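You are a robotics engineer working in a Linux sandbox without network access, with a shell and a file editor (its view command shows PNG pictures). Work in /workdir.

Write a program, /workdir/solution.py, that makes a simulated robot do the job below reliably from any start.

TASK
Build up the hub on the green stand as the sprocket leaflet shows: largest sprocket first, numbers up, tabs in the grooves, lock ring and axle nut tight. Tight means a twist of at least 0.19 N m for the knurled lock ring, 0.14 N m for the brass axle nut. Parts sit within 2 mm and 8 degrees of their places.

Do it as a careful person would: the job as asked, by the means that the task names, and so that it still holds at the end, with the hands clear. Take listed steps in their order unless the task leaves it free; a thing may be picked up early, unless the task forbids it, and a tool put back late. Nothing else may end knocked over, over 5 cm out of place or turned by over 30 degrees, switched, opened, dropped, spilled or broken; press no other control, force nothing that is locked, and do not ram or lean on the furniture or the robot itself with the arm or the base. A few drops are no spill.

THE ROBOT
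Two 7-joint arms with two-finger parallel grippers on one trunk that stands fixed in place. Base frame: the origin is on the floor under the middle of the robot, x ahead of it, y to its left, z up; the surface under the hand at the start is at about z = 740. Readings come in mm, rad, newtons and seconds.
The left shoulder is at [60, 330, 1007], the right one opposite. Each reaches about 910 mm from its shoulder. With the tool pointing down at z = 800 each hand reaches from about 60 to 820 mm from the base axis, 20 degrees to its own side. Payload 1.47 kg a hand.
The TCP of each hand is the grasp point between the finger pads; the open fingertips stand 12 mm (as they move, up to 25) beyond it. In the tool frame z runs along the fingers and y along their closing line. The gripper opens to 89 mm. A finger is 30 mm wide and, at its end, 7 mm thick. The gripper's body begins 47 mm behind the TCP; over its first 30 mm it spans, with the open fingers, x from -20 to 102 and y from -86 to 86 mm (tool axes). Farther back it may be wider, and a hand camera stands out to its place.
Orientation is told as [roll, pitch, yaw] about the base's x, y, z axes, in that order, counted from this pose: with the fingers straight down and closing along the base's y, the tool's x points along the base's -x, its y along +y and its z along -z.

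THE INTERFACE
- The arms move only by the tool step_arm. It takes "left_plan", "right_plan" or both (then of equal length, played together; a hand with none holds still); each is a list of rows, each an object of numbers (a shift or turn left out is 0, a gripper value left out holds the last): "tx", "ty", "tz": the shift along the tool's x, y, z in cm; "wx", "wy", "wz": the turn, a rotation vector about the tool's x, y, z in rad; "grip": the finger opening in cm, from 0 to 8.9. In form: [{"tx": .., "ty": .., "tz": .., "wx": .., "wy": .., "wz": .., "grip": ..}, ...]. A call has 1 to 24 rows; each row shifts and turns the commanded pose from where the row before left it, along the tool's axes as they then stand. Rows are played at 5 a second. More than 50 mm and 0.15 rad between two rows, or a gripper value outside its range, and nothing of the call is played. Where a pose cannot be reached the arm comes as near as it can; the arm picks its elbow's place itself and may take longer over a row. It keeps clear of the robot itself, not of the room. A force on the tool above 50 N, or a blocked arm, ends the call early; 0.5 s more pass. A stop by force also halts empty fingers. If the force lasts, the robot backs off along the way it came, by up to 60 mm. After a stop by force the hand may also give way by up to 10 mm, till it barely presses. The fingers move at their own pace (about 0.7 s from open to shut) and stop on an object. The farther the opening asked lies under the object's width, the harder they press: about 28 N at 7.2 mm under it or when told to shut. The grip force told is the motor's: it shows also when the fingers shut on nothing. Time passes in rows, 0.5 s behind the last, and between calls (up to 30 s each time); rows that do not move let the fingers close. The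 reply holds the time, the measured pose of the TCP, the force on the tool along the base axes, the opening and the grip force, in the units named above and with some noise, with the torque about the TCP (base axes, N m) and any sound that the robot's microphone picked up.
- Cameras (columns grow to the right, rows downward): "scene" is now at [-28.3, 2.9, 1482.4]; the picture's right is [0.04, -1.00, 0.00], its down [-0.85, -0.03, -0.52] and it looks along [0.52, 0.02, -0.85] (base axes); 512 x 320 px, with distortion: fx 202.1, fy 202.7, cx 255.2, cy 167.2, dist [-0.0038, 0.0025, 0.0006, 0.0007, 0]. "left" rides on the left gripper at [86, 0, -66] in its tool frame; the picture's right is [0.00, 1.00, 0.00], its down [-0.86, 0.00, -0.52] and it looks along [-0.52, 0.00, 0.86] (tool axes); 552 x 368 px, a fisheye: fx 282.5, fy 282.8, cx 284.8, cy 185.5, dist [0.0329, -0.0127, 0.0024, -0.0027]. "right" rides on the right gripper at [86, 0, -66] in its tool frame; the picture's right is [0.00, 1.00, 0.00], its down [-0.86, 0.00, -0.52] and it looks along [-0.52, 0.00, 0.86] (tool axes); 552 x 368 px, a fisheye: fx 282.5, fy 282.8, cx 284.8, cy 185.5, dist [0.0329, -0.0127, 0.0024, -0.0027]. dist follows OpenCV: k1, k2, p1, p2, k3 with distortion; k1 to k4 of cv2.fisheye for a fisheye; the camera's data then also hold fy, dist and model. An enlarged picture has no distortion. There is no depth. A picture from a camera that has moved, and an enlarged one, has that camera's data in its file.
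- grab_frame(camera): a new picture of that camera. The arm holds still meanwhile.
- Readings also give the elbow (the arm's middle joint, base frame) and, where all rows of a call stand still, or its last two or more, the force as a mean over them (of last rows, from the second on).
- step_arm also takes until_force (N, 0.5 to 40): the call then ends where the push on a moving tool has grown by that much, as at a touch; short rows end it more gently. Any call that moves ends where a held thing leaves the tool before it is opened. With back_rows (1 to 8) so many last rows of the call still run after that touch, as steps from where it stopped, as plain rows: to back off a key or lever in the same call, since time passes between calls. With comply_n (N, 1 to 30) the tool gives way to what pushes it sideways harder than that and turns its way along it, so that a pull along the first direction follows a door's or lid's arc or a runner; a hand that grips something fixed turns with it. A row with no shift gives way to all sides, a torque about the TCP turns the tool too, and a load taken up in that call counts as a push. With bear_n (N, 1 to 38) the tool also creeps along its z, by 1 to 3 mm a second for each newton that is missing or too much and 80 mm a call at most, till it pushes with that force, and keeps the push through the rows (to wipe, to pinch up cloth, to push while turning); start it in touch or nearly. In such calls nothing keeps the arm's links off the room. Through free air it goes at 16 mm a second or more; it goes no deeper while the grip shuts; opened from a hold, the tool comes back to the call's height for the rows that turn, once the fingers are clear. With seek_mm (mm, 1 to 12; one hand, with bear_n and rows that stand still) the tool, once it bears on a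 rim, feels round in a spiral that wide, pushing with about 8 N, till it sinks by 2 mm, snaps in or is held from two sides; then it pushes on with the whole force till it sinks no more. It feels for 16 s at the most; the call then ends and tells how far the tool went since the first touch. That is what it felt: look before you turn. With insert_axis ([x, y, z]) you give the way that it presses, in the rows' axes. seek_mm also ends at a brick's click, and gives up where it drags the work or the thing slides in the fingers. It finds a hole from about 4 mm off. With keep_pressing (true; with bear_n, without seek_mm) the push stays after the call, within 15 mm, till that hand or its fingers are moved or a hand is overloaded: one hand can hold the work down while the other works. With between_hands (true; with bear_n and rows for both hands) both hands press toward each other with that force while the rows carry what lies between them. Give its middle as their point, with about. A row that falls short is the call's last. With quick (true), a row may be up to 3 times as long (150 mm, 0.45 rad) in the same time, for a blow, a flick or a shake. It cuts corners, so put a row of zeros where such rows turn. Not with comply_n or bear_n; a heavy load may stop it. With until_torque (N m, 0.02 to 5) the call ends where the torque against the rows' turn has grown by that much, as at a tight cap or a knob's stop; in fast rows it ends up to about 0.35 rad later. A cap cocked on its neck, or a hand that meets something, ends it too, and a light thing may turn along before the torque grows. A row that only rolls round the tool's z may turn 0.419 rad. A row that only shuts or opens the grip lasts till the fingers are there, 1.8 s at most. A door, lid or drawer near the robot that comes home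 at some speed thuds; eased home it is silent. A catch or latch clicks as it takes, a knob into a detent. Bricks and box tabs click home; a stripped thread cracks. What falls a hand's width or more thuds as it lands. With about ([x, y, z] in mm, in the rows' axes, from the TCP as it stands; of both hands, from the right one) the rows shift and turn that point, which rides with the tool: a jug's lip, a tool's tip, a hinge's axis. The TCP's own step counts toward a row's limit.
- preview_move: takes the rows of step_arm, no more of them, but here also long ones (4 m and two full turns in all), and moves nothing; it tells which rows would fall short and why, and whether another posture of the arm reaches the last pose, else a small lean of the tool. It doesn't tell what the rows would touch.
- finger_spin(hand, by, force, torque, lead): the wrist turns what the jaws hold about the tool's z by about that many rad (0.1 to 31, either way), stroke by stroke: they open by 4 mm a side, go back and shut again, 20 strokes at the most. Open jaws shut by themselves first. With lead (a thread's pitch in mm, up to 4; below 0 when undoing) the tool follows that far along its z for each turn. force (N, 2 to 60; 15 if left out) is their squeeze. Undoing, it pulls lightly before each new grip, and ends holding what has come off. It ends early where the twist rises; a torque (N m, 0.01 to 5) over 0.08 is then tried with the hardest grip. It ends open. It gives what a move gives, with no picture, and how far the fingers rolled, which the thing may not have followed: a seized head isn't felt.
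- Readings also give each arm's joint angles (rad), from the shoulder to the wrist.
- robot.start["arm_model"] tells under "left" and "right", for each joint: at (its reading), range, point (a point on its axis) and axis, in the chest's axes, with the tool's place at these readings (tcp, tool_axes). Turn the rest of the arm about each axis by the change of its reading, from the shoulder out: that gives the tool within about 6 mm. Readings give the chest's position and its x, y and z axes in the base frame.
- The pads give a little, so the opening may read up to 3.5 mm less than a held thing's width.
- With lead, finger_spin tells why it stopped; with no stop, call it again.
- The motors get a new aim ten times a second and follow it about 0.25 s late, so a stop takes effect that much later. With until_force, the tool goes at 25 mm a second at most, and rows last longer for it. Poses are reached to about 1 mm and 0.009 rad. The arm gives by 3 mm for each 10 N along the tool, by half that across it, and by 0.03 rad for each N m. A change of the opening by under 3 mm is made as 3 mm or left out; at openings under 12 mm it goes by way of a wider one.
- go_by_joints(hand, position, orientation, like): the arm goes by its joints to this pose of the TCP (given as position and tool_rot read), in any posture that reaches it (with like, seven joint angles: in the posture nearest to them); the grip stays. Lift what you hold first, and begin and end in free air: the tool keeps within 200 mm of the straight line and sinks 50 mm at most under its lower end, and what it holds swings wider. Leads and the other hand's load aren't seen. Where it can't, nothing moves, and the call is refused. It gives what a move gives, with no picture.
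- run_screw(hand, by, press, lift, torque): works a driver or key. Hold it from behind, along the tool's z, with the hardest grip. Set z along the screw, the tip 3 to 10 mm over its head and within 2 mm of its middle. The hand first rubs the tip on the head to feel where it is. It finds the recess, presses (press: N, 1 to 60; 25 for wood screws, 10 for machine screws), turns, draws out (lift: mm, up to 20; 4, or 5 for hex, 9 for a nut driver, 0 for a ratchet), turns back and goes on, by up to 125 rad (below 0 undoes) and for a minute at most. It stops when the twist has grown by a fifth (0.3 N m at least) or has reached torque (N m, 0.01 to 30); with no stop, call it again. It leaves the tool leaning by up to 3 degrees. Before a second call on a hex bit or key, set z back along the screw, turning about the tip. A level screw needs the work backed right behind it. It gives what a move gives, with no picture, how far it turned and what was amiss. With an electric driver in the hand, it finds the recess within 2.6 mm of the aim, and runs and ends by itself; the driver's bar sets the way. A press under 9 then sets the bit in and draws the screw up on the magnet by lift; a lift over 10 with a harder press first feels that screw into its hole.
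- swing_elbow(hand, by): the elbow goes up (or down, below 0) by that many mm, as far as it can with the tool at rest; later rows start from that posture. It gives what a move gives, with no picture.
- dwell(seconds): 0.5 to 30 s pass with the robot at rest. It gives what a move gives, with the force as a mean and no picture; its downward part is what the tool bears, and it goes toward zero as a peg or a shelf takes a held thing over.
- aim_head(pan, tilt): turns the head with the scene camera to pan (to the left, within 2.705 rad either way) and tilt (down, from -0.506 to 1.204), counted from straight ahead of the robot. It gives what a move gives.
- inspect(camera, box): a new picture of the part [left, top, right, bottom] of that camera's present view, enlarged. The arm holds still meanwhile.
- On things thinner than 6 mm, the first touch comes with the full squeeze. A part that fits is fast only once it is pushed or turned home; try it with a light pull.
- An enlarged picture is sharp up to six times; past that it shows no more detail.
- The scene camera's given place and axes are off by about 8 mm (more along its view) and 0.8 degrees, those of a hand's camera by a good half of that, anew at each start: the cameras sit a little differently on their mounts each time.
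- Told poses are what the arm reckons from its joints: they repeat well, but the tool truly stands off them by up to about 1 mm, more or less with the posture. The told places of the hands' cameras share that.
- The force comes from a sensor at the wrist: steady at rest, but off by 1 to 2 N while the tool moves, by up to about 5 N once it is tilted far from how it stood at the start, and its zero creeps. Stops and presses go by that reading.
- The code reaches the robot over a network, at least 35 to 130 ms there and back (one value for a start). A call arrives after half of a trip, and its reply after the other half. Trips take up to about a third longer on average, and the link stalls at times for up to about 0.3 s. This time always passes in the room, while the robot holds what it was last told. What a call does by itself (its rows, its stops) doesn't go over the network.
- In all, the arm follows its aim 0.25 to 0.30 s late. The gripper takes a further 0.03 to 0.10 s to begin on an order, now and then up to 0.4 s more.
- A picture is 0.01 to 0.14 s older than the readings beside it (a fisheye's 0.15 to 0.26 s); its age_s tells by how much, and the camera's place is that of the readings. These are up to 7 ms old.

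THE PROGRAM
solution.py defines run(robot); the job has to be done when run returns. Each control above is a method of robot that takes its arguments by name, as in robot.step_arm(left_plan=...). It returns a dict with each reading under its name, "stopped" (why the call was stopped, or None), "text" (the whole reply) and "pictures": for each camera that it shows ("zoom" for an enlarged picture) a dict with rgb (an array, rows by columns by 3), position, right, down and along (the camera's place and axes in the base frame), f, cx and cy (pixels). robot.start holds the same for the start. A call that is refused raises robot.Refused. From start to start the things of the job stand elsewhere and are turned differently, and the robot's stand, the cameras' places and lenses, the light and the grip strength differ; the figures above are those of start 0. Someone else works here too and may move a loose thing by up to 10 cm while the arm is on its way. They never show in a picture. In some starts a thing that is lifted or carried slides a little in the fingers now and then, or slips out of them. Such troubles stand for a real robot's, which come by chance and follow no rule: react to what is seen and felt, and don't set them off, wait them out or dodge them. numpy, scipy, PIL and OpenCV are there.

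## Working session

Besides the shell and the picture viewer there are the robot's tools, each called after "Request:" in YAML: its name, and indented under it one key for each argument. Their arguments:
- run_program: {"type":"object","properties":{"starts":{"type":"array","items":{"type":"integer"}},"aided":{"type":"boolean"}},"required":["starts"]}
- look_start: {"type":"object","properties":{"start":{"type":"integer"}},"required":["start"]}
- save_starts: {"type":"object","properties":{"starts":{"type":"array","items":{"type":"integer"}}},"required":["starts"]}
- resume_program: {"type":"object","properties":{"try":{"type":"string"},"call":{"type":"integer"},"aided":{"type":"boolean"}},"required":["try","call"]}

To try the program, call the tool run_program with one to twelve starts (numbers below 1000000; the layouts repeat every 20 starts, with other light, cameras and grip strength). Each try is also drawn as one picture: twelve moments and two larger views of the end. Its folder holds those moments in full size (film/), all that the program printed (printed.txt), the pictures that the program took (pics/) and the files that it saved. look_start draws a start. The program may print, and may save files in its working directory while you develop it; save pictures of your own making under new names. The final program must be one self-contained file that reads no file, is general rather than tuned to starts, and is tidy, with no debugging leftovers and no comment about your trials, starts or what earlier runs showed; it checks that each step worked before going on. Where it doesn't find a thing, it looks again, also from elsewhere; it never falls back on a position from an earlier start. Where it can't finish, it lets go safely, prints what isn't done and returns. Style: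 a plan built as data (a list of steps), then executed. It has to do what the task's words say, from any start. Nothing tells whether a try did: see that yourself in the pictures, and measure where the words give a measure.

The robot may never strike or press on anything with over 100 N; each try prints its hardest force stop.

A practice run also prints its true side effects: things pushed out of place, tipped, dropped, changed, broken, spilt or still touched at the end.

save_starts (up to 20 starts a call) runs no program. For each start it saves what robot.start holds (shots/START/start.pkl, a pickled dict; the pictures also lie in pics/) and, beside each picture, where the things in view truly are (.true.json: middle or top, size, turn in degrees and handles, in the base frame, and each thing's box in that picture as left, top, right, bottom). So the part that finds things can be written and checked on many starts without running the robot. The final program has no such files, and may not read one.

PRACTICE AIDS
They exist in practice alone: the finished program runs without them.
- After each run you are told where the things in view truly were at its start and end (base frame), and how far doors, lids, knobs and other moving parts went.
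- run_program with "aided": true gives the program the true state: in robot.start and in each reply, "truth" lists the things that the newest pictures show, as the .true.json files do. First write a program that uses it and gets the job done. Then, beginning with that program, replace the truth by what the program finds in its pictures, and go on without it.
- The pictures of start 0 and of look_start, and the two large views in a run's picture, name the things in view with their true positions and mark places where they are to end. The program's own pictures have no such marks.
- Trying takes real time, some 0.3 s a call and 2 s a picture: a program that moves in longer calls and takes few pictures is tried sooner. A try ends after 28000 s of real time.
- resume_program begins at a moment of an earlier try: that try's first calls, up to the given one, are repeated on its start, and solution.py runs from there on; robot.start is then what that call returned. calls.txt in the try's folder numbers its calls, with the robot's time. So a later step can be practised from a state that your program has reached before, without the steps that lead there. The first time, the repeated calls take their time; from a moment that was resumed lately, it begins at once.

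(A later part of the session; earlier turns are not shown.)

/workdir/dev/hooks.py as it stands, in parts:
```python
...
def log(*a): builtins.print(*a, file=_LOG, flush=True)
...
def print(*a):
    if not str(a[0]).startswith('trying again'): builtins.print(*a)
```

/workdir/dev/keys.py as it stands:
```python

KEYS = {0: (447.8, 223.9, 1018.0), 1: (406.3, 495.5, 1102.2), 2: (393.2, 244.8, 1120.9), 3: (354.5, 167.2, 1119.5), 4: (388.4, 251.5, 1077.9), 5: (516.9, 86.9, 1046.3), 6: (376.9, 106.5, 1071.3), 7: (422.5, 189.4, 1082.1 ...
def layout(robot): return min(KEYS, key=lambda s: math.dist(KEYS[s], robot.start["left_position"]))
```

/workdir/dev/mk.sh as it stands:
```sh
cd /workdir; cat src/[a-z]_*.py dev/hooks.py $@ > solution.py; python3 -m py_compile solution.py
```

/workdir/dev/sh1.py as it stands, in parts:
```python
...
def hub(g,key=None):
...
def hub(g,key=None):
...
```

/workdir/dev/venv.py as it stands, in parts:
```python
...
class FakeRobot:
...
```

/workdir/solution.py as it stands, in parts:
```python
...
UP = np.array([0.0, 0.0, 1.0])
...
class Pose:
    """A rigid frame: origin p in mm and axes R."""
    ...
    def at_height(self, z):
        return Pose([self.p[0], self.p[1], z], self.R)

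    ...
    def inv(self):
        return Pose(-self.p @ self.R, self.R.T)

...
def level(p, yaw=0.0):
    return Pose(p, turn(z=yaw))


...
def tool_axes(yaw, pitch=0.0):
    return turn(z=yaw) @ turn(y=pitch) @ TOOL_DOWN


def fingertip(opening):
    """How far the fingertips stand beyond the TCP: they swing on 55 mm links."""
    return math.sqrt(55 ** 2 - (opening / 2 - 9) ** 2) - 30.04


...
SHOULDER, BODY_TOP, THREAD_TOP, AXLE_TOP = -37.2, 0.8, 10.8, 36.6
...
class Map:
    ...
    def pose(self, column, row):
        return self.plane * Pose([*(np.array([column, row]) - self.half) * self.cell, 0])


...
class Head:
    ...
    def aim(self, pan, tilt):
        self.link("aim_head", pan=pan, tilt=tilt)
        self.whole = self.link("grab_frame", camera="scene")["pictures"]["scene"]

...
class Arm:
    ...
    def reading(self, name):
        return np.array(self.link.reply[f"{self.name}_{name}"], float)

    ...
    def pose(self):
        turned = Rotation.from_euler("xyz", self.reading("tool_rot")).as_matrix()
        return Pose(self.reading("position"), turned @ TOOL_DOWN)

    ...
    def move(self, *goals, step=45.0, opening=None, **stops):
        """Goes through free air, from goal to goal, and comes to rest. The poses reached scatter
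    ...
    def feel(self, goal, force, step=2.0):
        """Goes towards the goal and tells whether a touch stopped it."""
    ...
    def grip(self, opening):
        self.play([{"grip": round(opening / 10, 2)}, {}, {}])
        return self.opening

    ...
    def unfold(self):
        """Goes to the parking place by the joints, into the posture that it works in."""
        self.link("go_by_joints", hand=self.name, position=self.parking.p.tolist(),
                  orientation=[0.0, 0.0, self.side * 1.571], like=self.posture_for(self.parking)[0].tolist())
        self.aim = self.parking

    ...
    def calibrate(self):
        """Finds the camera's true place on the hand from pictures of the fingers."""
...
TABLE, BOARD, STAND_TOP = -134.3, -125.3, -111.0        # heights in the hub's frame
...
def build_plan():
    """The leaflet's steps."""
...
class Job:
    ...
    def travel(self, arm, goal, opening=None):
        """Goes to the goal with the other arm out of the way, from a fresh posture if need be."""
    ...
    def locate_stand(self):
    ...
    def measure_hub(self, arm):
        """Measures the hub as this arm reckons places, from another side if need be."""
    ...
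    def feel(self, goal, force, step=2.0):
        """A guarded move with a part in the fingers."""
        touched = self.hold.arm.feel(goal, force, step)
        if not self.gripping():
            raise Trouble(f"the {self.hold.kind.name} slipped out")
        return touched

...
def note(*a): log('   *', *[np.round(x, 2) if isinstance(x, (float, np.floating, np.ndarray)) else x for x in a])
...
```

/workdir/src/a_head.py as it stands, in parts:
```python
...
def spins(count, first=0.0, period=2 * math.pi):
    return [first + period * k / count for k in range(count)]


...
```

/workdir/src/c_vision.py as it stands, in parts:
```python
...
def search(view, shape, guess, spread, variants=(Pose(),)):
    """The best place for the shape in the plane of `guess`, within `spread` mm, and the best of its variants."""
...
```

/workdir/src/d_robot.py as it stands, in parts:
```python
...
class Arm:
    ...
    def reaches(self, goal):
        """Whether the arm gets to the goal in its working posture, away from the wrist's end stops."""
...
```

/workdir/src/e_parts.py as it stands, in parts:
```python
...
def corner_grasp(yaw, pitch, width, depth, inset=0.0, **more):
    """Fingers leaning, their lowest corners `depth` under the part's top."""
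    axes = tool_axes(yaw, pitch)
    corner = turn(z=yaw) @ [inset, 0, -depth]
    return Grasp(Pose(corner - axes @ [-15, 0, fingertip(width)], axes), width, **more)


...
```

View /workdir/runs/049_start2/film.png

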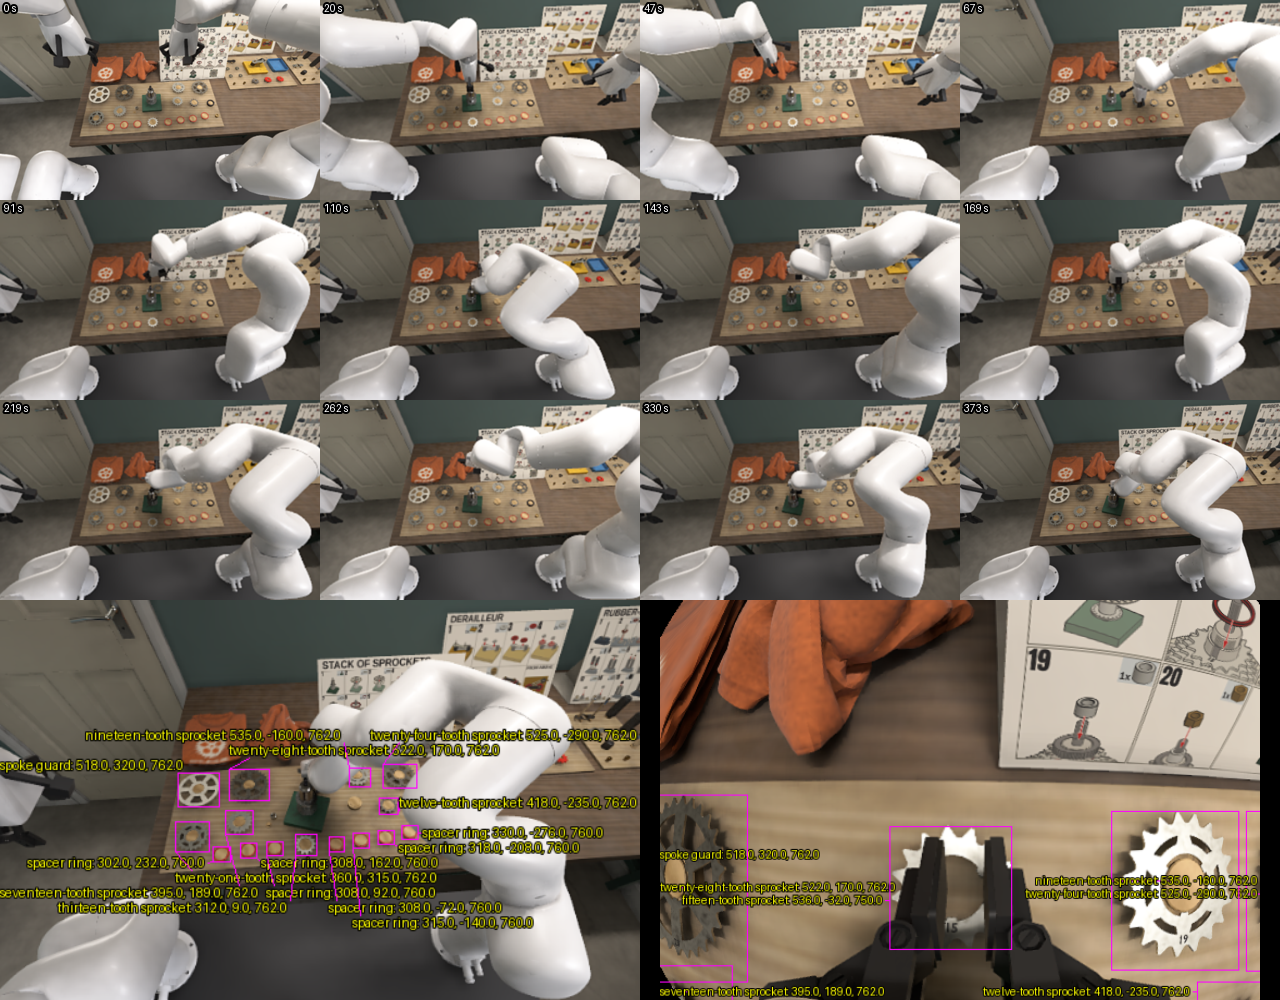

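```bash
cd /workdir; cat dev/drops.py | head -30; python3 - <<'E'
import glob,re,collections
rows=[]
for f in sorted(glob.glob('runs/0[2-4]*_start*/log.txt')):
    n=int(f[5:8])
    if n>=46: continue
    L=open(f).read().split('\n'); cur=None; hubz=None
    for i,l in enumerate(L):
        m=re.search(r'===== (\d+) (.*)',l)
        if m: cur=m.group(2)
        if ' again ' in l:
            v=re.findall(r'-?\d+\.?\d*(?:e-?\d+)?',l.split('again')[1])
            z,tilt=float(v[2]),float(v[4])
            if z<755 and tilt<0.06:
                nxt=[x.strip()[:70] for x in L[i+1:i+400] if re.search(r'\* (closed|TROUBLE|held|=====|behind|seat)',x)][:3]
                rows.append((f[5:-8],cur,z,[re.sub(r'\s+',' ',x[2:40]) for x in nxt]))
for r in rows: print(r[0],r[1][:9] if r[1] else None,r[2],' | '.join(r[3]))
E
```

```text
import sys,re,glob
for f in sorted(glob.glob(f'/workdir/runs/{sys.argv[1]}_start*/log.txt')):
    print('##',f.split('/')[-2]); line=''; on=False; pk=0
    for l in open(f):
        if '*' not in l[:5]: continue
        l=re.sub(r'\s+',' ',l[5:]).replace('[ ','[').replace(' ]',']').strip(); n=re.findall(r'-?\d+\.\d*',l)
        if l.startswith('====='):
            if on: print(line[:int(sys.argv[2]) if len(sys.argv)>2 else 300])
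            line=l[6:].replace('-tooth sprocket','T')+': '; on=False
        elif l.startswith('DROP') or (l.startswith('TROUBLE the part slipped') and not on): on=True; line+='D'+str([round(float(x)) for x in n]).replace(' ','')+' '
        elif not on and not l.startswith(('TROUBLE','GIVING')): continue
        elif l.startswith('look'): line+=f'L({float(n[2]):.0f},{float(n[4]):.2f},{float(n[5]):.2f}) '.replace('0.','.')
        elif l.startswith('grasp'): line+=f'G{l[6]}{float(n[0]):.1f}r{float(re.findall(r"] (\S+)",l)[0]):.0f}'+'REV'*('REVERSED' in l)+' '
        elif l.startswith('closed'): line+=f'C({float(n[0]):.0f},{float(n[1]):.0f}) '
        elif l.startswith('round'): line+='R '
        elif l.startswith('hook'): line+='HOOK'+str([round(float(x)) for x in n[-3:]]).replace(' ','')+' '
        elif l.startswith('dragged'): line+='DRAG'+str([round(float(x)) for x in n[2:5]]).replace(' ','')+' '
        elif l.startswith('behind'): line+='FLIP '
        elif l.startswith('seat'): line+=f'S({float(n[2]):.0f},{float(n[-1]):.1f}) '
        elif l.startswith('TROUBLE') and 'part slipped' not in l: on=True; line+='!'+' '.join(re.sub(r'the |\d+-tooth sprocket|spacer ring|TROUBLE ','',l).split()[:4])+'! '
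        elif l.startswith('GIVING'): on=True; line=line.replace(': ',' FAIL: ',1) if not l.endswith('fine') else line
        elif l.startswith('UNFOLD'): line+='UNF '
    if on: print(line[:300])
032_start0 spacer ri 752.61 held [-0.03 -0.06 0.55] [-0.02 0.04  | seat spacer ring [-0.25 -0.4 -0.65] 0 | ===== 2 sleeve drop None
032_start1 sleeve dr 754.06 held [-3.5 -0.02 4.33] [-0.42 -2.13  | TROUBLE the sleeve jams on the hub | held [ 0.04 0.08 -0. ] [-0.23 -2.35 
032_start10 sleeve dr 753.61 TROUBLE the right arm did not get ther | TROUBLE the fingers did not close on t | TROUBLE dropped
032_start10 sleeve dr 751.92 TROUBLE the fingers did not close on t | TROUBLE dropped | seat sleeve [0.68 2.09 9.69] 10.87 0.2
032_start10 sleeve dr 754.93 TROUBLE dropped | seat sleeve [0.68 2.09 9.69] 10.87 0.2 | seat sleeve [-0.41 -1.98 21.13] 9.53 -
032_start10 sleeve dr 754.0 TROUBLE the right arm did not get ther | seat sleeve [-2.79 0.37 21.37] 13.54  | seat sleeve [-0.51 -4.35 18.96] 1.22 0
032_start16 13-tooth  751.64 TROUBLE the right arm did not get ther | TROUBLE END the right arm did not get  | ===== 2 12-tooth sprocket drop 0.15
032_start7 19-tooth  749.99 TROUBLE the fingers did not close on t | TROUBLE the fingers did not close on t | TROUBLE the fingers did not close on t
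032_start7 19-tooth  750.46 TROUBLE the fingers did not close on t | TROUBLE the fingers did not close on t | TROUBLE the fingers did not close on t
032_start7 19-tooth  750.44 TROUBLE the fingers did not close on t | TROUBLE the fingers did not close on t | TROUBLE the fingers did not close on t
032_start7 19-tooth  750.33 TROUBLE the fingers did not close on t | TROUBLE the fingers did not close on t | TROUBLE END the 19-tooth sprocket did 
032_start7 19-tooth  750.33 TROUBLE the fingers did not close on t | TROUBLE END the 19-tooth sprocket did  | ===== 1 spacer ring drop 2
033_start21 sleeve 753.1 held [ 0.19 -0.14 0. ] [-0.41 1.4  | seat sleeve [-0.25 0.28 -0.55] 0.55 - | ===== 1 axle nut
034_start101 sleeve 750.59 held [-0.22 0.33 0. ] [ 0.14 -0.59  | seat sleeve [ 0.15 -0.34 -0.59] 0.13 0 | ===== 18 axle nut
034_start110 17-tooth  751.6 TROUBLE the fingers did not close on t | TROUBLE the fingers did not close on t | TROUBLE the fingers did not close on t
034_start110 17-tooth  751.58 TROUBLE the fingers did not close on t | TROUBLE the fingers did not close on t | TROUBLE the fingers did not close on t
034_start110 17-tooth  750.95 TROUBLE the fingers did not close on t | TROUBLE the fingers did not close on t
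034_start110 17-tooth  751.39 TROUBLE the fingers did not close on t
034_start114 spacer ri 751.94 held [-0.48 0.92 -0. ] [-0.22 0.25  | seat spacer ring [-0.07 -0.41 -0.42] 0 | ===== 13 13-tooth sprocket
034_start116 12-tooth  751.64 TROUBLE the fingers did not close on t | TROUBLE the fingers did not close on t | TROUBLE the fingers did not close on t
034_start116 12-tooth  751.46 TROUBLE the fingers did not close on t | TROUBLE the fingers did not close on t | TROUBLE the fingers did not close on t
034_start116 12-tooth  751.46 TROUBLE the fingers did not close on t | TROUBLE the fingers did not close on t | TROUBLE the fingers did not close on t
034_start116 12-tooth  751.48 TROUBLE the fingers did not close on t | TROUBLE the fingers did not close on t
034_start116 12-tooth  751.41 TROUBLE the fingers did not close on t
035_start3 None 751.5 
035_start3 None 752.21 
036_start0 None 751.38 
036_start0 None 751.64 
036_start0 None 751.58 
036_start0 None 752.13 
036_start0 None 751.65 
036_start0 None 751.76 
036_start0 None 751.25 
036_start0 None 751.78 
036_start3 None 751.22 
036_start3 None 751.35 
036_start3 None 750.44 
036_start3 None 751.4 
036_start3 None 752.1 
036_start3 None 751.3 
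036_start3 None 751.32 
036_start3 None 751.27 
037_start0 None 751.2 
037_start0 None 751.58 
037_start0 None 751.8 
037_start0 None 751.69 
037_start0 None 751.19 
037_start0 None 751.71 
037_start0 None 751.33 
037_start0 None 751.36 
037_start0 None 751.89 
037_start0 None 751.52 
037_start0 None 751.69 
037_start0 None 752.38 
037_start0 None 750.44 
037_start0 None 751.38 
037_start7 None 750.98 
037_start7 None 750.76 
037_start7 None 750.38 
037_start7 None 751.32 
037_start7 None 750.91 
037_start7 None 751.85 
037_start7 None 751.22 
037_start7 None 751.3 
037_start7 None 750.83 
037_start7 None 751.48 
037_start7 None 751.87 
037_start7 None 751.09 
037_start7 None 750.95 
037_start7 None 751.02 
039_start2 spacer ri 751.15 closed 1.54 -0.06 [2.2 0.3 2.3] | held [0.29 0.91 0. ] [-0.19 0.04 -0. | seat spacer ring [-0.44 0.12 -0.25] 0
039_start2 spacer ri 751.75 closed 0.95 0.14 [-1.2 0.7 2.8] | held [-0.31 0.38 0.35] [-0.11 0.21  | seat spacer ring [ 0.12 0.29 -0.53] 0
039_start2 15-tooth  751.8 closed 14.71 -7.69 [ 0.1 -1.4 1.1] | TROUBLE the fingers did not close on t | closed 15.32 -7.69 [ 0. -0.3 1.8]
039_start2 15-tooth  751.6 closed 15.32 -7.69 [ 0. -0.3 1.8] | TROUBLE the fingers did not close on t | TROUBLE the left arm did not get there
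039_start2 15-tooth  751.95 TROUBLE the left arm did not get there | closed 15.22 -7.69 [ 0.8 -0.3 2. ] | TROUBLE the fingers did not close on t
039_start2 15-tooth  751.5 closed 15.22 -7.69 [ 0.8 -0.3 2. ] | TROUBLE the fingers did not close on t | TROUBLE the left arm did not get there
039_start2 15-tooth  751.25 TROUBLE the left arm did not get there | closed 15.3 -7.69 [ 0.4 -1.2 1.4] | TROUBLE the fingers did not close on t
039_start2 15-tooth  751.52 closed 15.3 -7.69 [ 0.4 -1.2 1.4] | TROUBLE the fingers did not close on t | closed 15.3 -7.69 [-0.1 -0.6 1.5]
039_start2 15-tooth  751.12 closed 15.3 -7.69 [-0.1 -0.6 1.5] | TROUBLE the fingers did not close on t | closed 15.06 -7.69 [ 0. -0.2 2.5]
039_start2 15-tooth  751.66 closed 15.06 -7.69 [ 0. -0.2 2.5] | TROUBLE the fingers did not close on t | TROUBLE the right arm did not get ther
039_start2 15-tooth  749.87 TROUBLE the right arm did not get ther | ===== 10 spacer ring | closed -0.28 -0.06 [-0.1 0.5 -0.5]
039_start2 12-tooth  752.86 closed 14.46 -7.86 [-4.6 0.8 2.4] | TROUBLE the fingers did not close on t | TROUBLE the 12-tooth sprocket is no lo
039_start2 12-tooth  753.95 TROUBLE the 12-tooth sprocket is no lo | closed 13.46 -7.86 [-4.2 -0.2 -0.3] | TROUBLE the fingers did not close on t
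039_start2 12-tooth  752.78 TROUBLE the right arm did not get ther | TROUBLE the right arm did not get ther | closed 15.02 -7.86 [-2.5 1.3 1. ]
039_start2 12-tooth  752.88 TROUBLE the right arm did not get ther | closed 15.02 -7.86 [-2.5 1.3 1. ] | TROUBLE the fingers did not close on t
039_start2 12-tooth  753.2 closed 15.02 -7.86 [-2.5 1.3 1. ] | TROUBLE the fingers did not close on t | TROUBLE the right arm did not get ther
039_start2 12-tooth  752.18 TROUBLE the right arm did not get ther | closed 14.82 -7.16 [-5.1 1.7 2.4] | TROUBLE the fingers did not close on t
039_start2 12-tooth  752.6 closed 14.82 -7.16 [-5.1 1.7 2.4] | TROUBLE the fingers did not close on t | TROUBLE the right arm did not get ther
039_start2 12-tooth  753.03 TROUBLE the right arm did not get ther | ===== 13 lock ring | closed 0.18 -0.27 [-2.2 1.5 -0.6]
039_start4 15-tooth  750.74 closed 13.28 -7.79 [2. 0.9 1.7] | TROUBLE the fingers did not close on t | TROUBLE the left arm did not get there
039_start4 15-tooth  750.85 TROUBLE the 15-tooth sprocket is no lo | seat 15-tooth sprocket [ 0.76 0.51 15 | seat 15-tooth sprocket [-0.14 -1.62 17
039_start4 15-tooth  751.57 closed 9.55 -7.79 [1.4 1.4 1.5] | TROUBLE the fingers did not close on t | closed 10.0 -7.39 [2.1 0.5 4.1]
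039_start4 15-tooth  751.02 closed 10.0 -7.39 [2.1 0.5 4.1] | TROUBLE the fingers did not close on t | closed 13.84 -7.79 [ 2.8 -1.2 2. ]
039_start4 15-tooth  750.88 closed 13.84 -7.79 [ 2.8 -1.2 2. ] | TROUBLE the fingers did not close on t | closed 13.36 -7.79 [1.3 1.2 1.5]
039_start4 15-tooth  750.66 closed 13.36 -7.79 [1.3 1.2 1.5] | TROUBLE the fingers did not close on t | ===== 8 spacer ring
039_start4 spacer ri 751.78 closed 1.02 -0.16 [0.4 1.1 3.8] | held [ 0.24 0.78 -0.19] [0.05 0.48 0. | seat spacer ring [ 1.22 -0.53 0.56] 3
039_start6 spacer ri 749.79 TROUBLE the right arm did not get ther | closed 5.24 -8.56 [ 0.3 -0.5 1. ] | TROUBLE the fingers did not close on t
039_start6 spacer ri 750.66 closed 5.24 -8.56 [ 0.3 -0.5 1. ] | TROUBLE the fingers did not close on t | closed 2.14 -0.96 [-3.5 1.2 0.9]
039_start6 spacer ri 751.15 closed 2.14 -0.96 [-3.5 1.2 0.9] | held [-0.3 1.2 0.26] [-0.36 0.4  | seat spacer ring [-0.06 0.24 -0.44] 0
039_start6 12-tooth  749.89 closed 1.62 0.44 [-2. -0.2 4.2] | held [ 0.17 -0.53 0.14] [-0.05 -0.02  | seat 12-tooth sprocket [ 0.12 0.01 -0
039_start6 sleeve 751.18 TROUBLE the sleeve is no longer where  | closed -0.3 -0.4 [ 0.4 -0.2 -0.3] | TROUBLE the part slipped out of the le
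039_start6 sleeve 753.24 closed -0.3 -0.4 [ 0.4 -0.2 -0.3] | TROUBLE the part slipped out of the le | closed -0.6 -0.4 [-0.1 -0.1 -0.6]
039_start6 sleeve 753.84 closed -0.6 -0.4 [-0.1 -0.1 -0.6] | held [-1.33 -0.03 2.37] [-0.06 0.49  | seat sleeve [ 0.21 0.57 -0.48] 0.25 0
040_start5 spacer ri 752.28 TROUBLE the fingers do not get down to | TROUBLE the fingers do not get down to | closed 5.21 -7.76 [ 0.2 -0.1 1.1]
040_start5 spacer ri 752.11 TROUBLE the fingers do not get down to | closed 5.21 -7.76 [ 0.2 -0.1 1.1] | TROUBLE the fingers did not close on t
040_start5 spacer ri 751.68 closed 5.21 -7.76 [ 0.2 -0.1 1.1] | TROUBLE the fingers did not close on t | closed 6.76 -7.76 [-0.7 0.1 0.3]
040_start5 spacer ri 752.03 closed 6.76 -7.76 [-0.7 0.1 0.3] | TROUBLE the fingers did not close on t | closed 0.31 0.34 [-0.2 -0.1 0.5]
040_start5 19-tooth  751.68 closed 0.16 0.32 [-0.5 -0.1 5.1] | held [ 0.44 -0.63 0.74] [-0.07 0.18  | seat 19-tooth sprocket [ 0.07 0.03 -0
040_start5 15-tooth  752.24 closed 0.08 -10.59 [0.5 0.4 2.3] | TROUBLE the fingers did not close on t | closed 1.05 -7.79 [-0.1 -0.3 2.1]
040_start5 15-tooth  751.37 closed 1.05 -7.79 [-0.1 -0.3 2.1] | TROUBLE the fingers did not close on t | closed 0.67 0.11 [-0.4 -0.2 5.1]
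040_start5 15-tooth  751.15 closed 0.67 0.11 [-0.4 -0.2 5.1] | TROUBLE the part slipped out of the ri | closed 1.1 -7.79 [ 0.5 -1.4 8.1]
040_start5 15-tooth  751.12 closed 1.1 -7.79 [ 0.5 -1.4 8.1] | TROUBLE the fingers did not close on t | closed 0.34 0.11 [-1.2 0.5 5.2]
040_start5 15-tooth  751.68 closed 0.34 0.11 [-1.2 0.5 5.2] | TROUBLE the part slipped out of the ri | seat 15-tooth sprocket [-1.51 1. 21
043_start211 spacer ri 751.67 closed 0.74 -0.16 [-0.3 0. 2.9] | held [-0.24 0.79 0.37] [0.1 0.18 0. | seat spacer ring [ 0.42 -0.14 -0.02] 0
```

```bash
cd /workdir; grep -n "AXLE_TOP\b.*=\|^SHOULDER\|HUB_COLUMNS =" src/*.py | head; cat > dev/t15.py <<'E'

def run(robot):
    job = Job(robot, build_plan())
    arm = job.arms[1]
    for a in job.arms: a.unfold()
    stand = job.locate_stand(); job.hub = job.bench = level(stand - STAND_TOP * UP)
    job.travel(arm, Pose(job.hub.p + [-60, arm.side * 60, 130], tool_axes(arm.side * math.pi / 2)))
    arm.calibrate(); job.measure_hub(arm); job.measure_hub(arm)
    top = job.hub([0, 0, AXLE_TOP]); axes = tool_axes(arm.side * math.pi / 2)
    arm.grip(40); w = arm.opening; note('opening', w)
    def at(x, y, rise): return Pose(top - axes @ [x, y, fingertip(w) + rise], axes)
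    arm.move(at(0, 0, 20))
    def probe(tag, x, y):
        arm.move(arm.aim.at_height(at(x, y, 1.5).p[2]), at(x, y, 1.5))
        hit = arm.feel(at(x, y, -6), 1.2, step=0.4)
        q = arm.pose.inv(top)
        note('P', tag, int(hit), np.array([q[0], abs(q[1]) - w / 2, q[2] - fingertip(w)]), arm.reading('wrist_force'))
    for s in np.arange(-5.8, 13.1, 0.4):
        if s < -1.5 or s > 7.4 or round(s / 0.4 + .5) % 3 == 0: probe('y0', 0, w / 2 + s)
    for x in (-10, -14):
        for s in np.arange(-5.8, -1.9, 0.4): probe(f'y{x}', x, w / 2 + s)
    for s in np.arange(-5.8, -1.9, 0.4): probe('other', 0, -w / 2 - s)
    for x in np.arange(-21, -12.9, 0.5): probe('x', x, w / 2 + 2.5)
    for x in np.arange(-19, -6, 1.0): probe('xin', x, w / 2 - 4.3)
    for x in np.arange(21, 14.9, -1): probe('x+', x, w / 2 + 2.5)
    arm.move(arm.aim + 60 * UP)
E
sh dev/mk.sh dev/keys.py dev/t15.py; python3 -m py_compile solution.py
```

```text
src/b_shapes.py:145:SHOULDER, BODY_TOP, THREAD_TOP, AXLE_TOP = -37.2, 0.8, 10.8, 36.6
src/b_shapes.py:146:HUB_COLUMNS = [(0, 4.9, THREAD_TOP, AXLE_TOP - 1.1), (0, 13.6, 0, THREAD_TOP),
src/b_shapes.py:154:                  arc(3.87, AXLE_TOP, spacing=0.7), arc(4.92, 35.5, towards + 1.7, towards + 4.58, 0.7),
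src/e_parts.py:142:                   Step(NUT, AXLE_TOP, THREAD_TOP + SLEEVE.height, torque=0.2)]
src/g_job.py:658:        lowest = AXLE_TOP + 8 if step.mouth == AXLE_TOP else THREAD_TOP + 4
src/g_job.py:659:        arm.move(self.viewpoint(), self.over_hub(AXLE_TOP + 10), self.over_hub(lowest), step=12)
```

Request:
run_program:
  starts: [0]
  aided: true

```text
start 0: the program ran to its end; ended at 442 s after 227 calls; force stops 0; side effects: none; picture: runs/050_start0/film.png
truly, at the start (base frame, mm): spoke guard middle [518.0, 270.0, 762.0], turned -90.0 degrees; twenty-eight-tooth sprocket middle [522.0, 120.0, 762.0], turned -90.0 degrees; spacer ring middle [302.0, 181.0, 760.0], turned -90.0 degrees; twenty-four-tooth sprocket middle [525.0, -340.0, 762.0], turned -90.0 degrees; spacer ring middle [308.0, 111.0, 760.0], turned -90.0 degrees; twenty-one-tooth sprocket middle [360.0, 265.0, 762.0], turned -90.0 degrees; spacer ring middle [308.0, 41.0, 760.0], turned -90.0 degrees; nineteen-tooth sprocket middle [535.0, -210.0, 762.0], turned -90.0 degrees; spacer ring middle [308.0, -123.0, 760.0], turned -90.0 degrees; seventeen-tooth sprocket middle [395.0, 139.0, 762.0], turned -90.0 degrees; spacer ring middle [315.0, -191.0, 760.0], turned -90.0 degrees; fifteen-tooth sprocket middle [435.0, -191.0, 762.0], turned -90.0 degrees; spacer ring middle [318.0, -259.0, 760.0], turned -90.0 degrees; thirteen-tooth sprocket middle [312.0, -41.0, 762.0], turned -90.0 degrees; spacer ring middle [330.0, -327.0, 760.0], turned -90.0 degrees; twelve-tooth sprocket middle [418.0, -286.0, 762.0], turned -90.0 degrees
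truly, at the end (base frame, mm): spoke guard middle [518.0, 270.0, 762.0], turned -90.0 degrees; twenty-eight-tooth sprocket middle [522.0, 120.0, 762.0], turned -90.0 degrees; spacer ring middle [302.0, 181.0, 760.0], turned -90.0 degrees; twenty-four-tooth sprocket middle [525.0, -340.0, 762.0], turned -90.0 degrees; spacer ring middle [308.0, 111.0, 760.0], turned -90.0 degrees; twenty-one-tooth sprocket middle [360.0, 265.0, 762.0], turned -90.0 degrees; spacer ring middle [308.0, 41.0, 760.0], turned -90.0 degrees; nineteen-tooth sprocket middle [535.0, -210.0, 762.0], turned -90.0 degrees; spacer ring middle [308.0, -123.0, 760.0], turned -90.0 degrees; seventeen-tooth sprocket middle [395.0, 139.0, 762.0], turned -90.0 degrees; spacer ring middle [315.0, -191.0, 760.0], turned -90.0 degrees; fifteen-tooth sprocket middle [435.0, -191.0, 762.0], turned -90.0 degrees; spacer ring middle [318.0, -259.0, 760.0], turned -90.0 degrees; thirteen-tooth sprocket middle [312.0, -41.0, 762.0], turned -90.0 degrees; spacer ring middle [330.0, -327.0, 760.0], turned -90.0 degrees; twelve-tooth sprocket middle [418.0, -286.0, 762.0], turned -90.0 degrees
```

```bash
cd /workdir; grep "opening\|\* P " runs/050_start0/log.txt | cut -c6-80
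```

```text
opening 40.0
P y0 0 [-0.28 -6.11 -6.2 ] [0.  0.3 0.1]
P y0 0 [-0.08 -5.3  -6.3 ] [0.  0.5 0.1]
P y0 0 [-0.08 -4.71 -6.1 ] [0.3 0.1 0.1]
P y0 1 [ 0.09 -4.81 -3.37] [ 0.3 -0.1  0.1]
P y0 1 [ 0.29 -4.53 -2.06] [0.5 0.3 0.4]
P y0 1 [-0.3  -3.7  -0.78] [0.8 0.5 0.3]
P y0 1 [-0.1  -4.2  -1.37] [0.7 0.6 0.4]
P y0 1 [-0.4  -3.   -0.28] [0.4 0.6 0.3]
P y0 1 [-0.3  -3.1  -0.18] [0.4 0.4 0.3]
P y0 1 [-0.5  -1.7   0.12] [0.  0.1 0.4]
P y0 1 [ 0.3  -2.1   0.12] [ 0.3  0.6 -0.1]
P y0 1 [-0.39 -1.1  -0.08] [0.3 0.2 0.3]
P y0 1 [ 0.01  0.1  -0.09] [ 0.7  0.7 -0.2]
P y0 1 [0.81 0.6  0.21] [0.1 0.1 0.2]
P y0 1 [-0.48  1.81  0.18] [0.5 0.2 0.4]
P y0 1 [0.52 3.21 0.29] [0.5 0.5 0.6]
P y0 1 [-0.07  5.01  0.4 ] [0.3 0.5 0.1]
P y0 1 [-0.07  6.48  0.13] [0.4 0.5 0. ]
P y0 1 [-0.27  6.88  0.43] [0.1 0.4 0.2]
P y0 1 [-0.26  8.28  0.13] [0.3 0.2 0. ]
P y0 1 [0.63 7.78 0.23] [0.4 0.4 0.2]
P y0 1 [-0.67  7.68  0.33] [0.2 0.5 0. ]
P y0 1 [0.73 8.08 0.53] [ 0.3  0.6 -0.1]
P y0 1 [0.64 8.98 0.03] [0.2 0.  0.3]
P y0 1 [ 0.34  9.58 -0.07] [ 0.  -0.1  0.6]
P y0 1 [0.14 9.28 0.03] [0.2 0.3 0.2]
P y0 1 [-0.07 10.38 -0.57] [0.4 0.1 0.1]
P y0 1 [-0.47 10.28 -0.67] [0.5 0.1 0.2]
P y0 1 [-0.57 11.18 -1.76] [ 0.3 -0.2  0. ]
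P y0 1 [-0.47 11.39 -2.06] [-0.2  0.2  0.1]
P y0 1 [-0.24 11.84 -2.19] [0.1 0.2 0. ]
P y0 0 [ 0.18 12.56 -5.5 ] [ 0.3  0.2 -0.3]
P y0 0 [ 0.58 12.65 -5.4 ] [0.2 0.2 0.1]
P y0 0 [ 0.58 13.48 -6.83] [0.  0.5 0.1]
P y-10 0 [-9.85 -5.65 -5.49] [0.4 0.6 0.2]
P y-10 0 [-9.75 -5.25 -5.59] [0.3 0.3 0. ]
P y-10 0 [-9.65 -4.95 -5.89] [0.5 0.3 0. ]
P y-10 1 [-10.36  -4.24  -1.7 ] [0.6 0.3 0.6]
P y-10 1 [-10.08  -4.93  -3.2 ] [ 1.3  0.2 -0.2]
P y-10 1 [-10.08  -4.03  -1.1 ] [0.4 0.1 0. ]
P y-10 1 [-10.08  -4.33  -1.7 ] [0.9 0.4 0.1]
P y-10 1 [-10.18  -3.53  -0.39] [0.7 0.5 0.2]
P y-10 1 [-9.99 -2.44  0.21] [0.5 0.3 0.7]
P y-10 1 [-10.49  -2.74   0.01] [0.2 0.2 0.5]
P y-14 0 [-14.28  -5.73  -6.5 ] [0.  0.1 0.4]
P y-14 0 [-14.38  -5.23  -5.1 ] [0.3 0.5 0.1]
P y-14 0 [-14.08  -4.83  -6.3 ] [0.4 0.4 0.3]
P y-14 1 [-13.75  -4.67  -2.43] [0.5 0.7 0.2]
P y-14 1 [-13.91  -4.82  -2.63] [1.2 0.6 0.5]
P y-14 1 [-13.88  -3.89  -1.03] [0.6 0.3 0.2]
P y-14 1 [-13.88  -3.79  -1.23] [ 0.8  0.4 -0.1]
P y-14 1 [-13.68  -3.59  -1.13] [1.1 0.8 0.6]
P y-14 1 [-14.29  -2.7    0.07] [0.5 0.4 0.3]
P y-14 1 [-14.39  -2.4    0.07] [0.4 0.7 0.2]
P other 0 [ 0.17 -6.03 -5.53] [ 0.3  0.4 -0.2]
P other 0 [-0.03 -5.63 -5.43] [0.4 0.4 0.2]
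P other 0 [-0.13 -4.93 -6.23] [0.6 0.4 0.1]
P other 1 [-0.13 -4.63 -2.63] [0.2 0.1 0.2]
P other 1 [ 0.17 -3.98 -1.5 ] [0.2 0.1 0.2]
P other 1 [ 0.03 -3.67 -1.49] [0.1 0.3 0.7]
P other 1 [-0.11 -2.78 -0.29] [0.2 0.1 0.3]
P other 1 [-0.01 -2.73 -0.23] [0.4 0.5 0.4]
P other 1 [-0.11 -2.63 -0.23] [0.4 0.3 0.2]
P other 1 [ 0.1  -1.73  0.07] [0.4 0.4 1. ]
P x 0 [-21.22   2.57  -5.33] [0.3 0.4 0. ]
P x 0 [-20.32   2.57  -5.43] [0.6 0.3 0. ]
P x 0 [-20.32   1.87  -5.93] [0.3 0.1 0.2]
P x 1 [-19.24   2.38   0.03] [0.4 0.2 0.1]
P x 1 [-19.14   2.68   0.03] [0.4 0.1 0.2]
P x 1 [-18.39   2.39   0.25] [0.3 0.1 0.8]
P x 1 [-17.99   2.86   0.17] [0.4 0.4 0.3]
P x 1 [-17.4    2.6    0.27] [0.5 0.4 0.4]
P x 1 [-17.4    2.7    0.07] [0.2 0.1 0.3]
P x 1 [-16.4    2.4    0.17] [0.3 0.1 0.4]
P x 1 [-16.5    2.5   -0.03] [ 0.4 -0.1  0.4]
P x 1 [-15.2    2.3    0.17] [0.2 0.1 0.4]
P x 1 [-15.4    2.4    0.27] [0.4 0.1 0. ]
P x 1 [-14.5    2.6   -0.03] [0.3 0.  0.1]
P x 1 [-14.4    2.5    0.27] [0.3 0.2 0.3]
P x 1 [-13.3    2.41   0.07] [0.7 0.2 0.4]
P x 1 [-12.4    2.51   0.17] [0.6 0.4 0.2]
P xin 0 [-18.78  -4.27  -5.76] [0.4 0.3 0. ]
P xin 0 [-17.88  -4.3   -5.93] [0.7 0.5 0.2]
P xin 1 [-17.01  -4.39  -3.26] [1.  0.3 0. ]
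P xin 1 [-16.01  -4.75  -3.71] [1.5 0.6 0.3]
P xin 1 [-14.97  -4.35  -1.96] [0.6 0.2 0.5]
P xin 1 [-13.57  -4.25  -1.96] [0.7 0.3 0.3]
P xin 1 [-13.27  -4.4   -1.93] [1. 0. 0.]
P xin 1 [-12.17  -4.82  -3.7 ] [1.2 0.4 0.1]
P xin 1 [-11.13  -4.67  -2.24] [1.3 0.1 0. ]
P xin 0 [-10.38  -5.07  -5.74] [0.7 0.  0.1]
P xin 0 [-9.08 -4.87 -6.34] [0.5 0.2 0. ]
P xin 1 [-8.37 -4.96 -4.34] [ 1.1 -0.1  0.1]
P xin 1 [-7.07 -4.35 -2.14] [0.6 0.1 0.2]
P x+ 0 [20.75  2.63 -6.13] [0.6 0.2 0.2]
P x+ 0 [19.95  2.83 -5.33] [ 0.3  0.2 -0.2]
P x+ 1 [18.75  2.03 -0.43] [0.1 0.  0.1]
P x+ 1 [17.95  2.23  0.07] [ 0.2 -0.2  0. ]
P x+ 1 [16.95  2.53  0.27] [ 0.5 -0.1  0.5]
P x+ 1 [16.05  2.33 -0.03] [ 0.6 -0.1  0.3]
P x+ 1 [14.95  2.53 -0.03] [0.2 0.2 0.2]
```

```bash
cd /workdir; ls shots | head -30 | tr '\n' ' '; sed -n 1,40p dev/venv.py; cat dev/keys.py | head -60; grep -n "def tool_axes" -A6 src/a_head.py
```

```text
0 1 10 11 12 13 14 15 16 17 18 19 2 3 4 5 6 7 8 9 import pickle,glob,sys,time,os
for _f in sorted(glob.glob('/workdir/src/[a-z]_*.py')): exec(open(_f).read())
np.set_printoptions(suppress=True, precision=2, linewidth=200)
def note(*a): print('   *', *[np.round(x, 2) if isinstance(x, (float, np.floating, np.ndarray)) else x for x in a])
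def ld(s,n,run='019'): return pickle.load(open(f'/workdir/runs/{run}_start{s}/{n}.pkl','rb'))
def draw(view,shape,pose,col=(255,0,255),scale=1,im=None):
    if im is None: im=cv2.resize(view.rgb,None,fx=scale,fy=scale,interpolation=cv2.INTER_CUBIC).copy()
    P,T=shape(pose.inv(view.camera.p)); uv=view.pixels(pose(P)); uv=uv[view.shows(uv)]
    for u,v in (uv+.5)*scale-.5: im[int(round(v)),int(round(u))]=col; im[int(round(v))-1,int(round(u))]=col
    return im
def show(ims,cols,out='/tmp/a.png',size=None):
    if size: ims=[cv2.resize(i,(size,int(size*i.shape[0]/i.shape[1])),interpolation=cv2.INTER_AREA) for i in ims]
    h=max(i.shape[0] for i in ims); w=max(i.shape[1] for i in ims); W=np.zeros((h*((len(ims)+cols-1)//cols),w*cols,3),np.uint8)
    for k,i in enumerate(ims): W[k//cols*h:k//cols*h+i.shape[0],k%cols*w:k%cols*w+i.shape[1]]=i
    cv2.imwrite(out,W[...,::-1])
STARTS=[0,1,4,5,6,8,10,12]
def mounts(): return {k:Pose(*v) for k,v in pickle.load(open('/tmp/mounts.pkl','rb')).items()}
def hv(s,n,run='019'):
    z=ld(s,n,run); return hand_view(z,Pose(*z['tcp']),MOUNTS[s,n.split('_')[0]],z['w']),z
def lv(path):
    z=pickle.load(open(path,'rb')); z['rgb']=cv2.imdecode(z['png'],1)
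    if 'tool' in z:
        T=Pose(*z['tool']); v=hand_view(z,T,T.inv*Pose(*z['cam']),z['w']); v.tool=T
    else: v=View(z,Pose(*z['cam']))
    v.z=z; return v
class FakeRobot:
    Refused=KeyError
    def __init__(s,n=0): s.start=pickle.load(open(f'/workdir/shots/{n}/start.pkl','rb'))
import re
def tagged(run,pat,step=None):
    """(view, line) for the notes that match, within steps whose title matches"""
    n=0; on=step is None; out=[]
    for l in open(f'/workdir/runs/{run}/log.txt').read().split('\n'):
        m=re.match(r'# ?(\d+)',l)
        if m: n=int(m[1])
        if step and '=====' in l: on=bool(re.search(step,l))
        if on and re.search(r'\* '+pat,l):
            for k in (1,2):
                f=f'/workdir/runs/{run}/v{n+k+(pat.startswith("hub")):03d}.pkl'
                if os.path.exists(f): out.append((lv(f),l)); break

KEYS = {0: (447.8, 223.9, 1018.0), 1: (406.3, 495.5, 1102.2), 2: (393.2, 244.8, 1120.9), 3: (354.5, 167.2, 1119.5), 4: (388.4, 251.5, 1077.9), 5: (516.9, 86.9, 1046.3), 6: (376.9, 106.5, 1071.3), 7: (422.5, 189.4, 1082.1), 8: (477.8, 347.6, 1046.2), 9: (328.7, 212.7, 1123.8), 10: (441.7, 138.4, 1031.3), 11: (455.0, 215.2, 1050.7), 12: (448.8, 112.3, 1026.9), 13: (393.7, 243.3, 1084.5), 14: (425.0, 316.3, 1048.6), 15: (425.8, 181.5, 1027.5), 16: (343.7, 187.4, 1123.6), 17: (425.3, 182.3, 1036.4), 18: (372.7, 118.4, 1073.1), 19: (429.1, 171.4, 1030.2)}
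def layout(robot): return min(KEYS, key=lambda s: math.dist(KEYS[s], robot.start["left_position"]))
94:def tool_axes(yaw, pitch=0.0):
95-    return turn(z=yaw) @ turn(y=pitch) @ TOOL_DOWN
96-
97-
98-def fingertip(opening):
99-    """How far the fingertips stand beyond the TCP: they swing on 55 mm links."""
100-    return math.sqrt(55 ** 2 - (opening / 2 - 9) ** 2) - 30.04
```

```bash
cd /workdir; cat > /tmp/reach.py <<'E'
exec(open('/workdir/dev/venv.py').read())
import json
hubs=set()
for n in range(20):
    t=json.load(open(glob.glob(f'/workdir/shots/{n}/pics/*scene*.true.json')[0]))
    t=t if isinstance(t,list) else t.get('things',t)
    g=[x for x in t if 'guard' in str(x.get('name',''))]
    if g: hubs.add(tuple(int(round(v/10)*10) for v in g[0].get('middle')[:2]))
print(sorted(hubs))
job=Job(FakeRobot(0),build_plan())
for th in (0.85,0.95):
  print('pitch',th)
  for hx,hy in [(450,-47),(450,3),(500,-47),(400,3)]:
    for arm in job.arms:
        row=''
        for yaw in spins(24):
            g=corner_grasp(yaw,th,70,4,2.5)
            row+='#' if all(arm.reaches(level([hx,hy,z])*g.tool) for z in (840,950)) else '.'
        print(hx,hy,arm.name[0],row)
E
python3 /tmp/reach.py; grep -n "def spins" -A3 src/*.py
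```

```text
src/a_head.py:78:def spins(count, first=0.0, period=2 * math.pi):
src/a_head.py-79-    return [first + period * k / count for k in range(count)]
src/a_head.py-80-
src/a_head.py-81-Traceback (most recent call last):
  File "/tmp/reach.py", line 8, in <module>
    if g: hubs.add(tuple(int(round(v/10)*10) for v in g[0].get('middle')[:2]))
                                                      ~~~~~~~~~~~~~~~~~~^^^^
TypeError: 'NoneType' object is not subscriptable
```

```bash
cd /workdir; python3 - <<'E'
s=open('/tmp/reach.py').read()
a=s.index("hubs=set()"); b=s.index("job=Job")
s=s[:a]+s[b:]
open('/tmp/reach.py','w').write(s)
E
grep -h "truly\|guard" /dev/null; for f in runs/039_start*/log.txt runs/04[0-3]_start*/log.txt runs/034_start*/log.txt; do grep -m1 "look spoke" $f | cut -c1-60; done | awk '{print $5,$6}' | tr -d '[' | awk '{printf "%d %d\n", ($1-68)/10, ($2-317)/10}' | sort | uniq -c; python3 /tmp/reach.py
```

```text
      1 39 -4
      1 39 0
      1 39 5
      1 40 0
      2 44 -4
      2 44 -9
      2 44 0
      1 44 5
      2 45 0
      1 45 5
      1 49 -4
      1 49 -9
      1 54 0
      1 54 5
pitch 0.85
450 -47 l .#################......
450 -47 r ....##########.#########
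450 3 l ####################....
450 3 r #.....##################
500 -47 l ..################......
500 -47 r .....###################
400 3 l ####################....
400 3 r #....###################
pitch 0.95
450 -47 l .#################......
450 -47 r .....#########.#########
450 3 l .#########.########.....
450 3 r ......########.#########
500 -47 l ..########.######.......
500 -47 r ......##################
400 3 l ####################....
400 3 r #....###################
```

```bash
cd /workdir; cat > /tmp/w.py <<'E'
exec(open('/workdir/dev/venv.py').read())
job=Job(FakeRobot(0),build_plan()); m=job.arms[1].model
T=Pose(m['tcp'],np.transpose(m['tool_axes']))
for p,a in zip(m['point'],m['axis']): print(T.inv(np.array(p,float)), T.R.T@np.array(a))
print(m['range'])
E
python3 /tmp/w.py; cat dev/t5.py | head -70; grep -n "def turn_over" -A3 src/g_job.py | head -3; cat dev/mk.sh dev/final.sh
```

```text
[ 362.14 -139.93   14.73] [-0. -0. -1.]
[ 362.14 -139.93   14.73] [ 0.99  0.16 -0.  ]
[ 384.34 -280.75 -241.26] [ 0.08 -0.48 -0.87]
[ 340.32 -257.46 -257.84] [ 0.54  0.76 -0.37]
[  57.29  -49.91 -246.82] [-0.73  0.64  0.24]
[  57.29  -49.91 -246.82] [ 0.66  0.75 -0.  ]
[  -0.07    0.09 -149.8 ] [ 0. -0.  1.]
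[[-3.05433, 3.05433], [-2.02458, 2.05949], [-3.05433, 3.05433], [-0.05236, 3.15905], [-3.05433, 3.05433], [-1.65806, 3.10669], [-3.05433, 3.05433]]

def side_view(job):
    for arm in job.arms:
        for h in (0.5, 0.0, 1.0, 1.57, 2.2, 3.14):
            R = tool_axes(arm.side * h, -0.55); back = turn(z=arm.side * h) @ [-1, 0, 0]
            T = Pose(job.hub.p + 200 * back + 25 * UP - R @ CAMERA_MOUNT.p, R)
            if arm.reaches(T) and arm.reaches(T + 100 * UP):
                job.travel(arm, T, opening=89); arm.look(job.hub([0, 0, 2]), 42); note('side view'); job.park(); return

def run(robot):
    job = Job(robot, build_plan()); job.carry_out()
    if job.done == len(job.plan): side_view(job)
509:    def turn_over(self):
510-        """Passes the part to the other hand, which takes it from its other side."""
511-        giver, taker = sorted(self.arms, key=lambda arm: arm is not self.hold.arm)
cd /workdir; cat src/[a-z]_*.py dev/hooks.py $@ > solution.py; python3 -m py_compile solution.py
cd /workdir; cat src/[a-z]_*.py | grep -v "^ *note(" > solution.py; python3 -m py_compile solution.py
```

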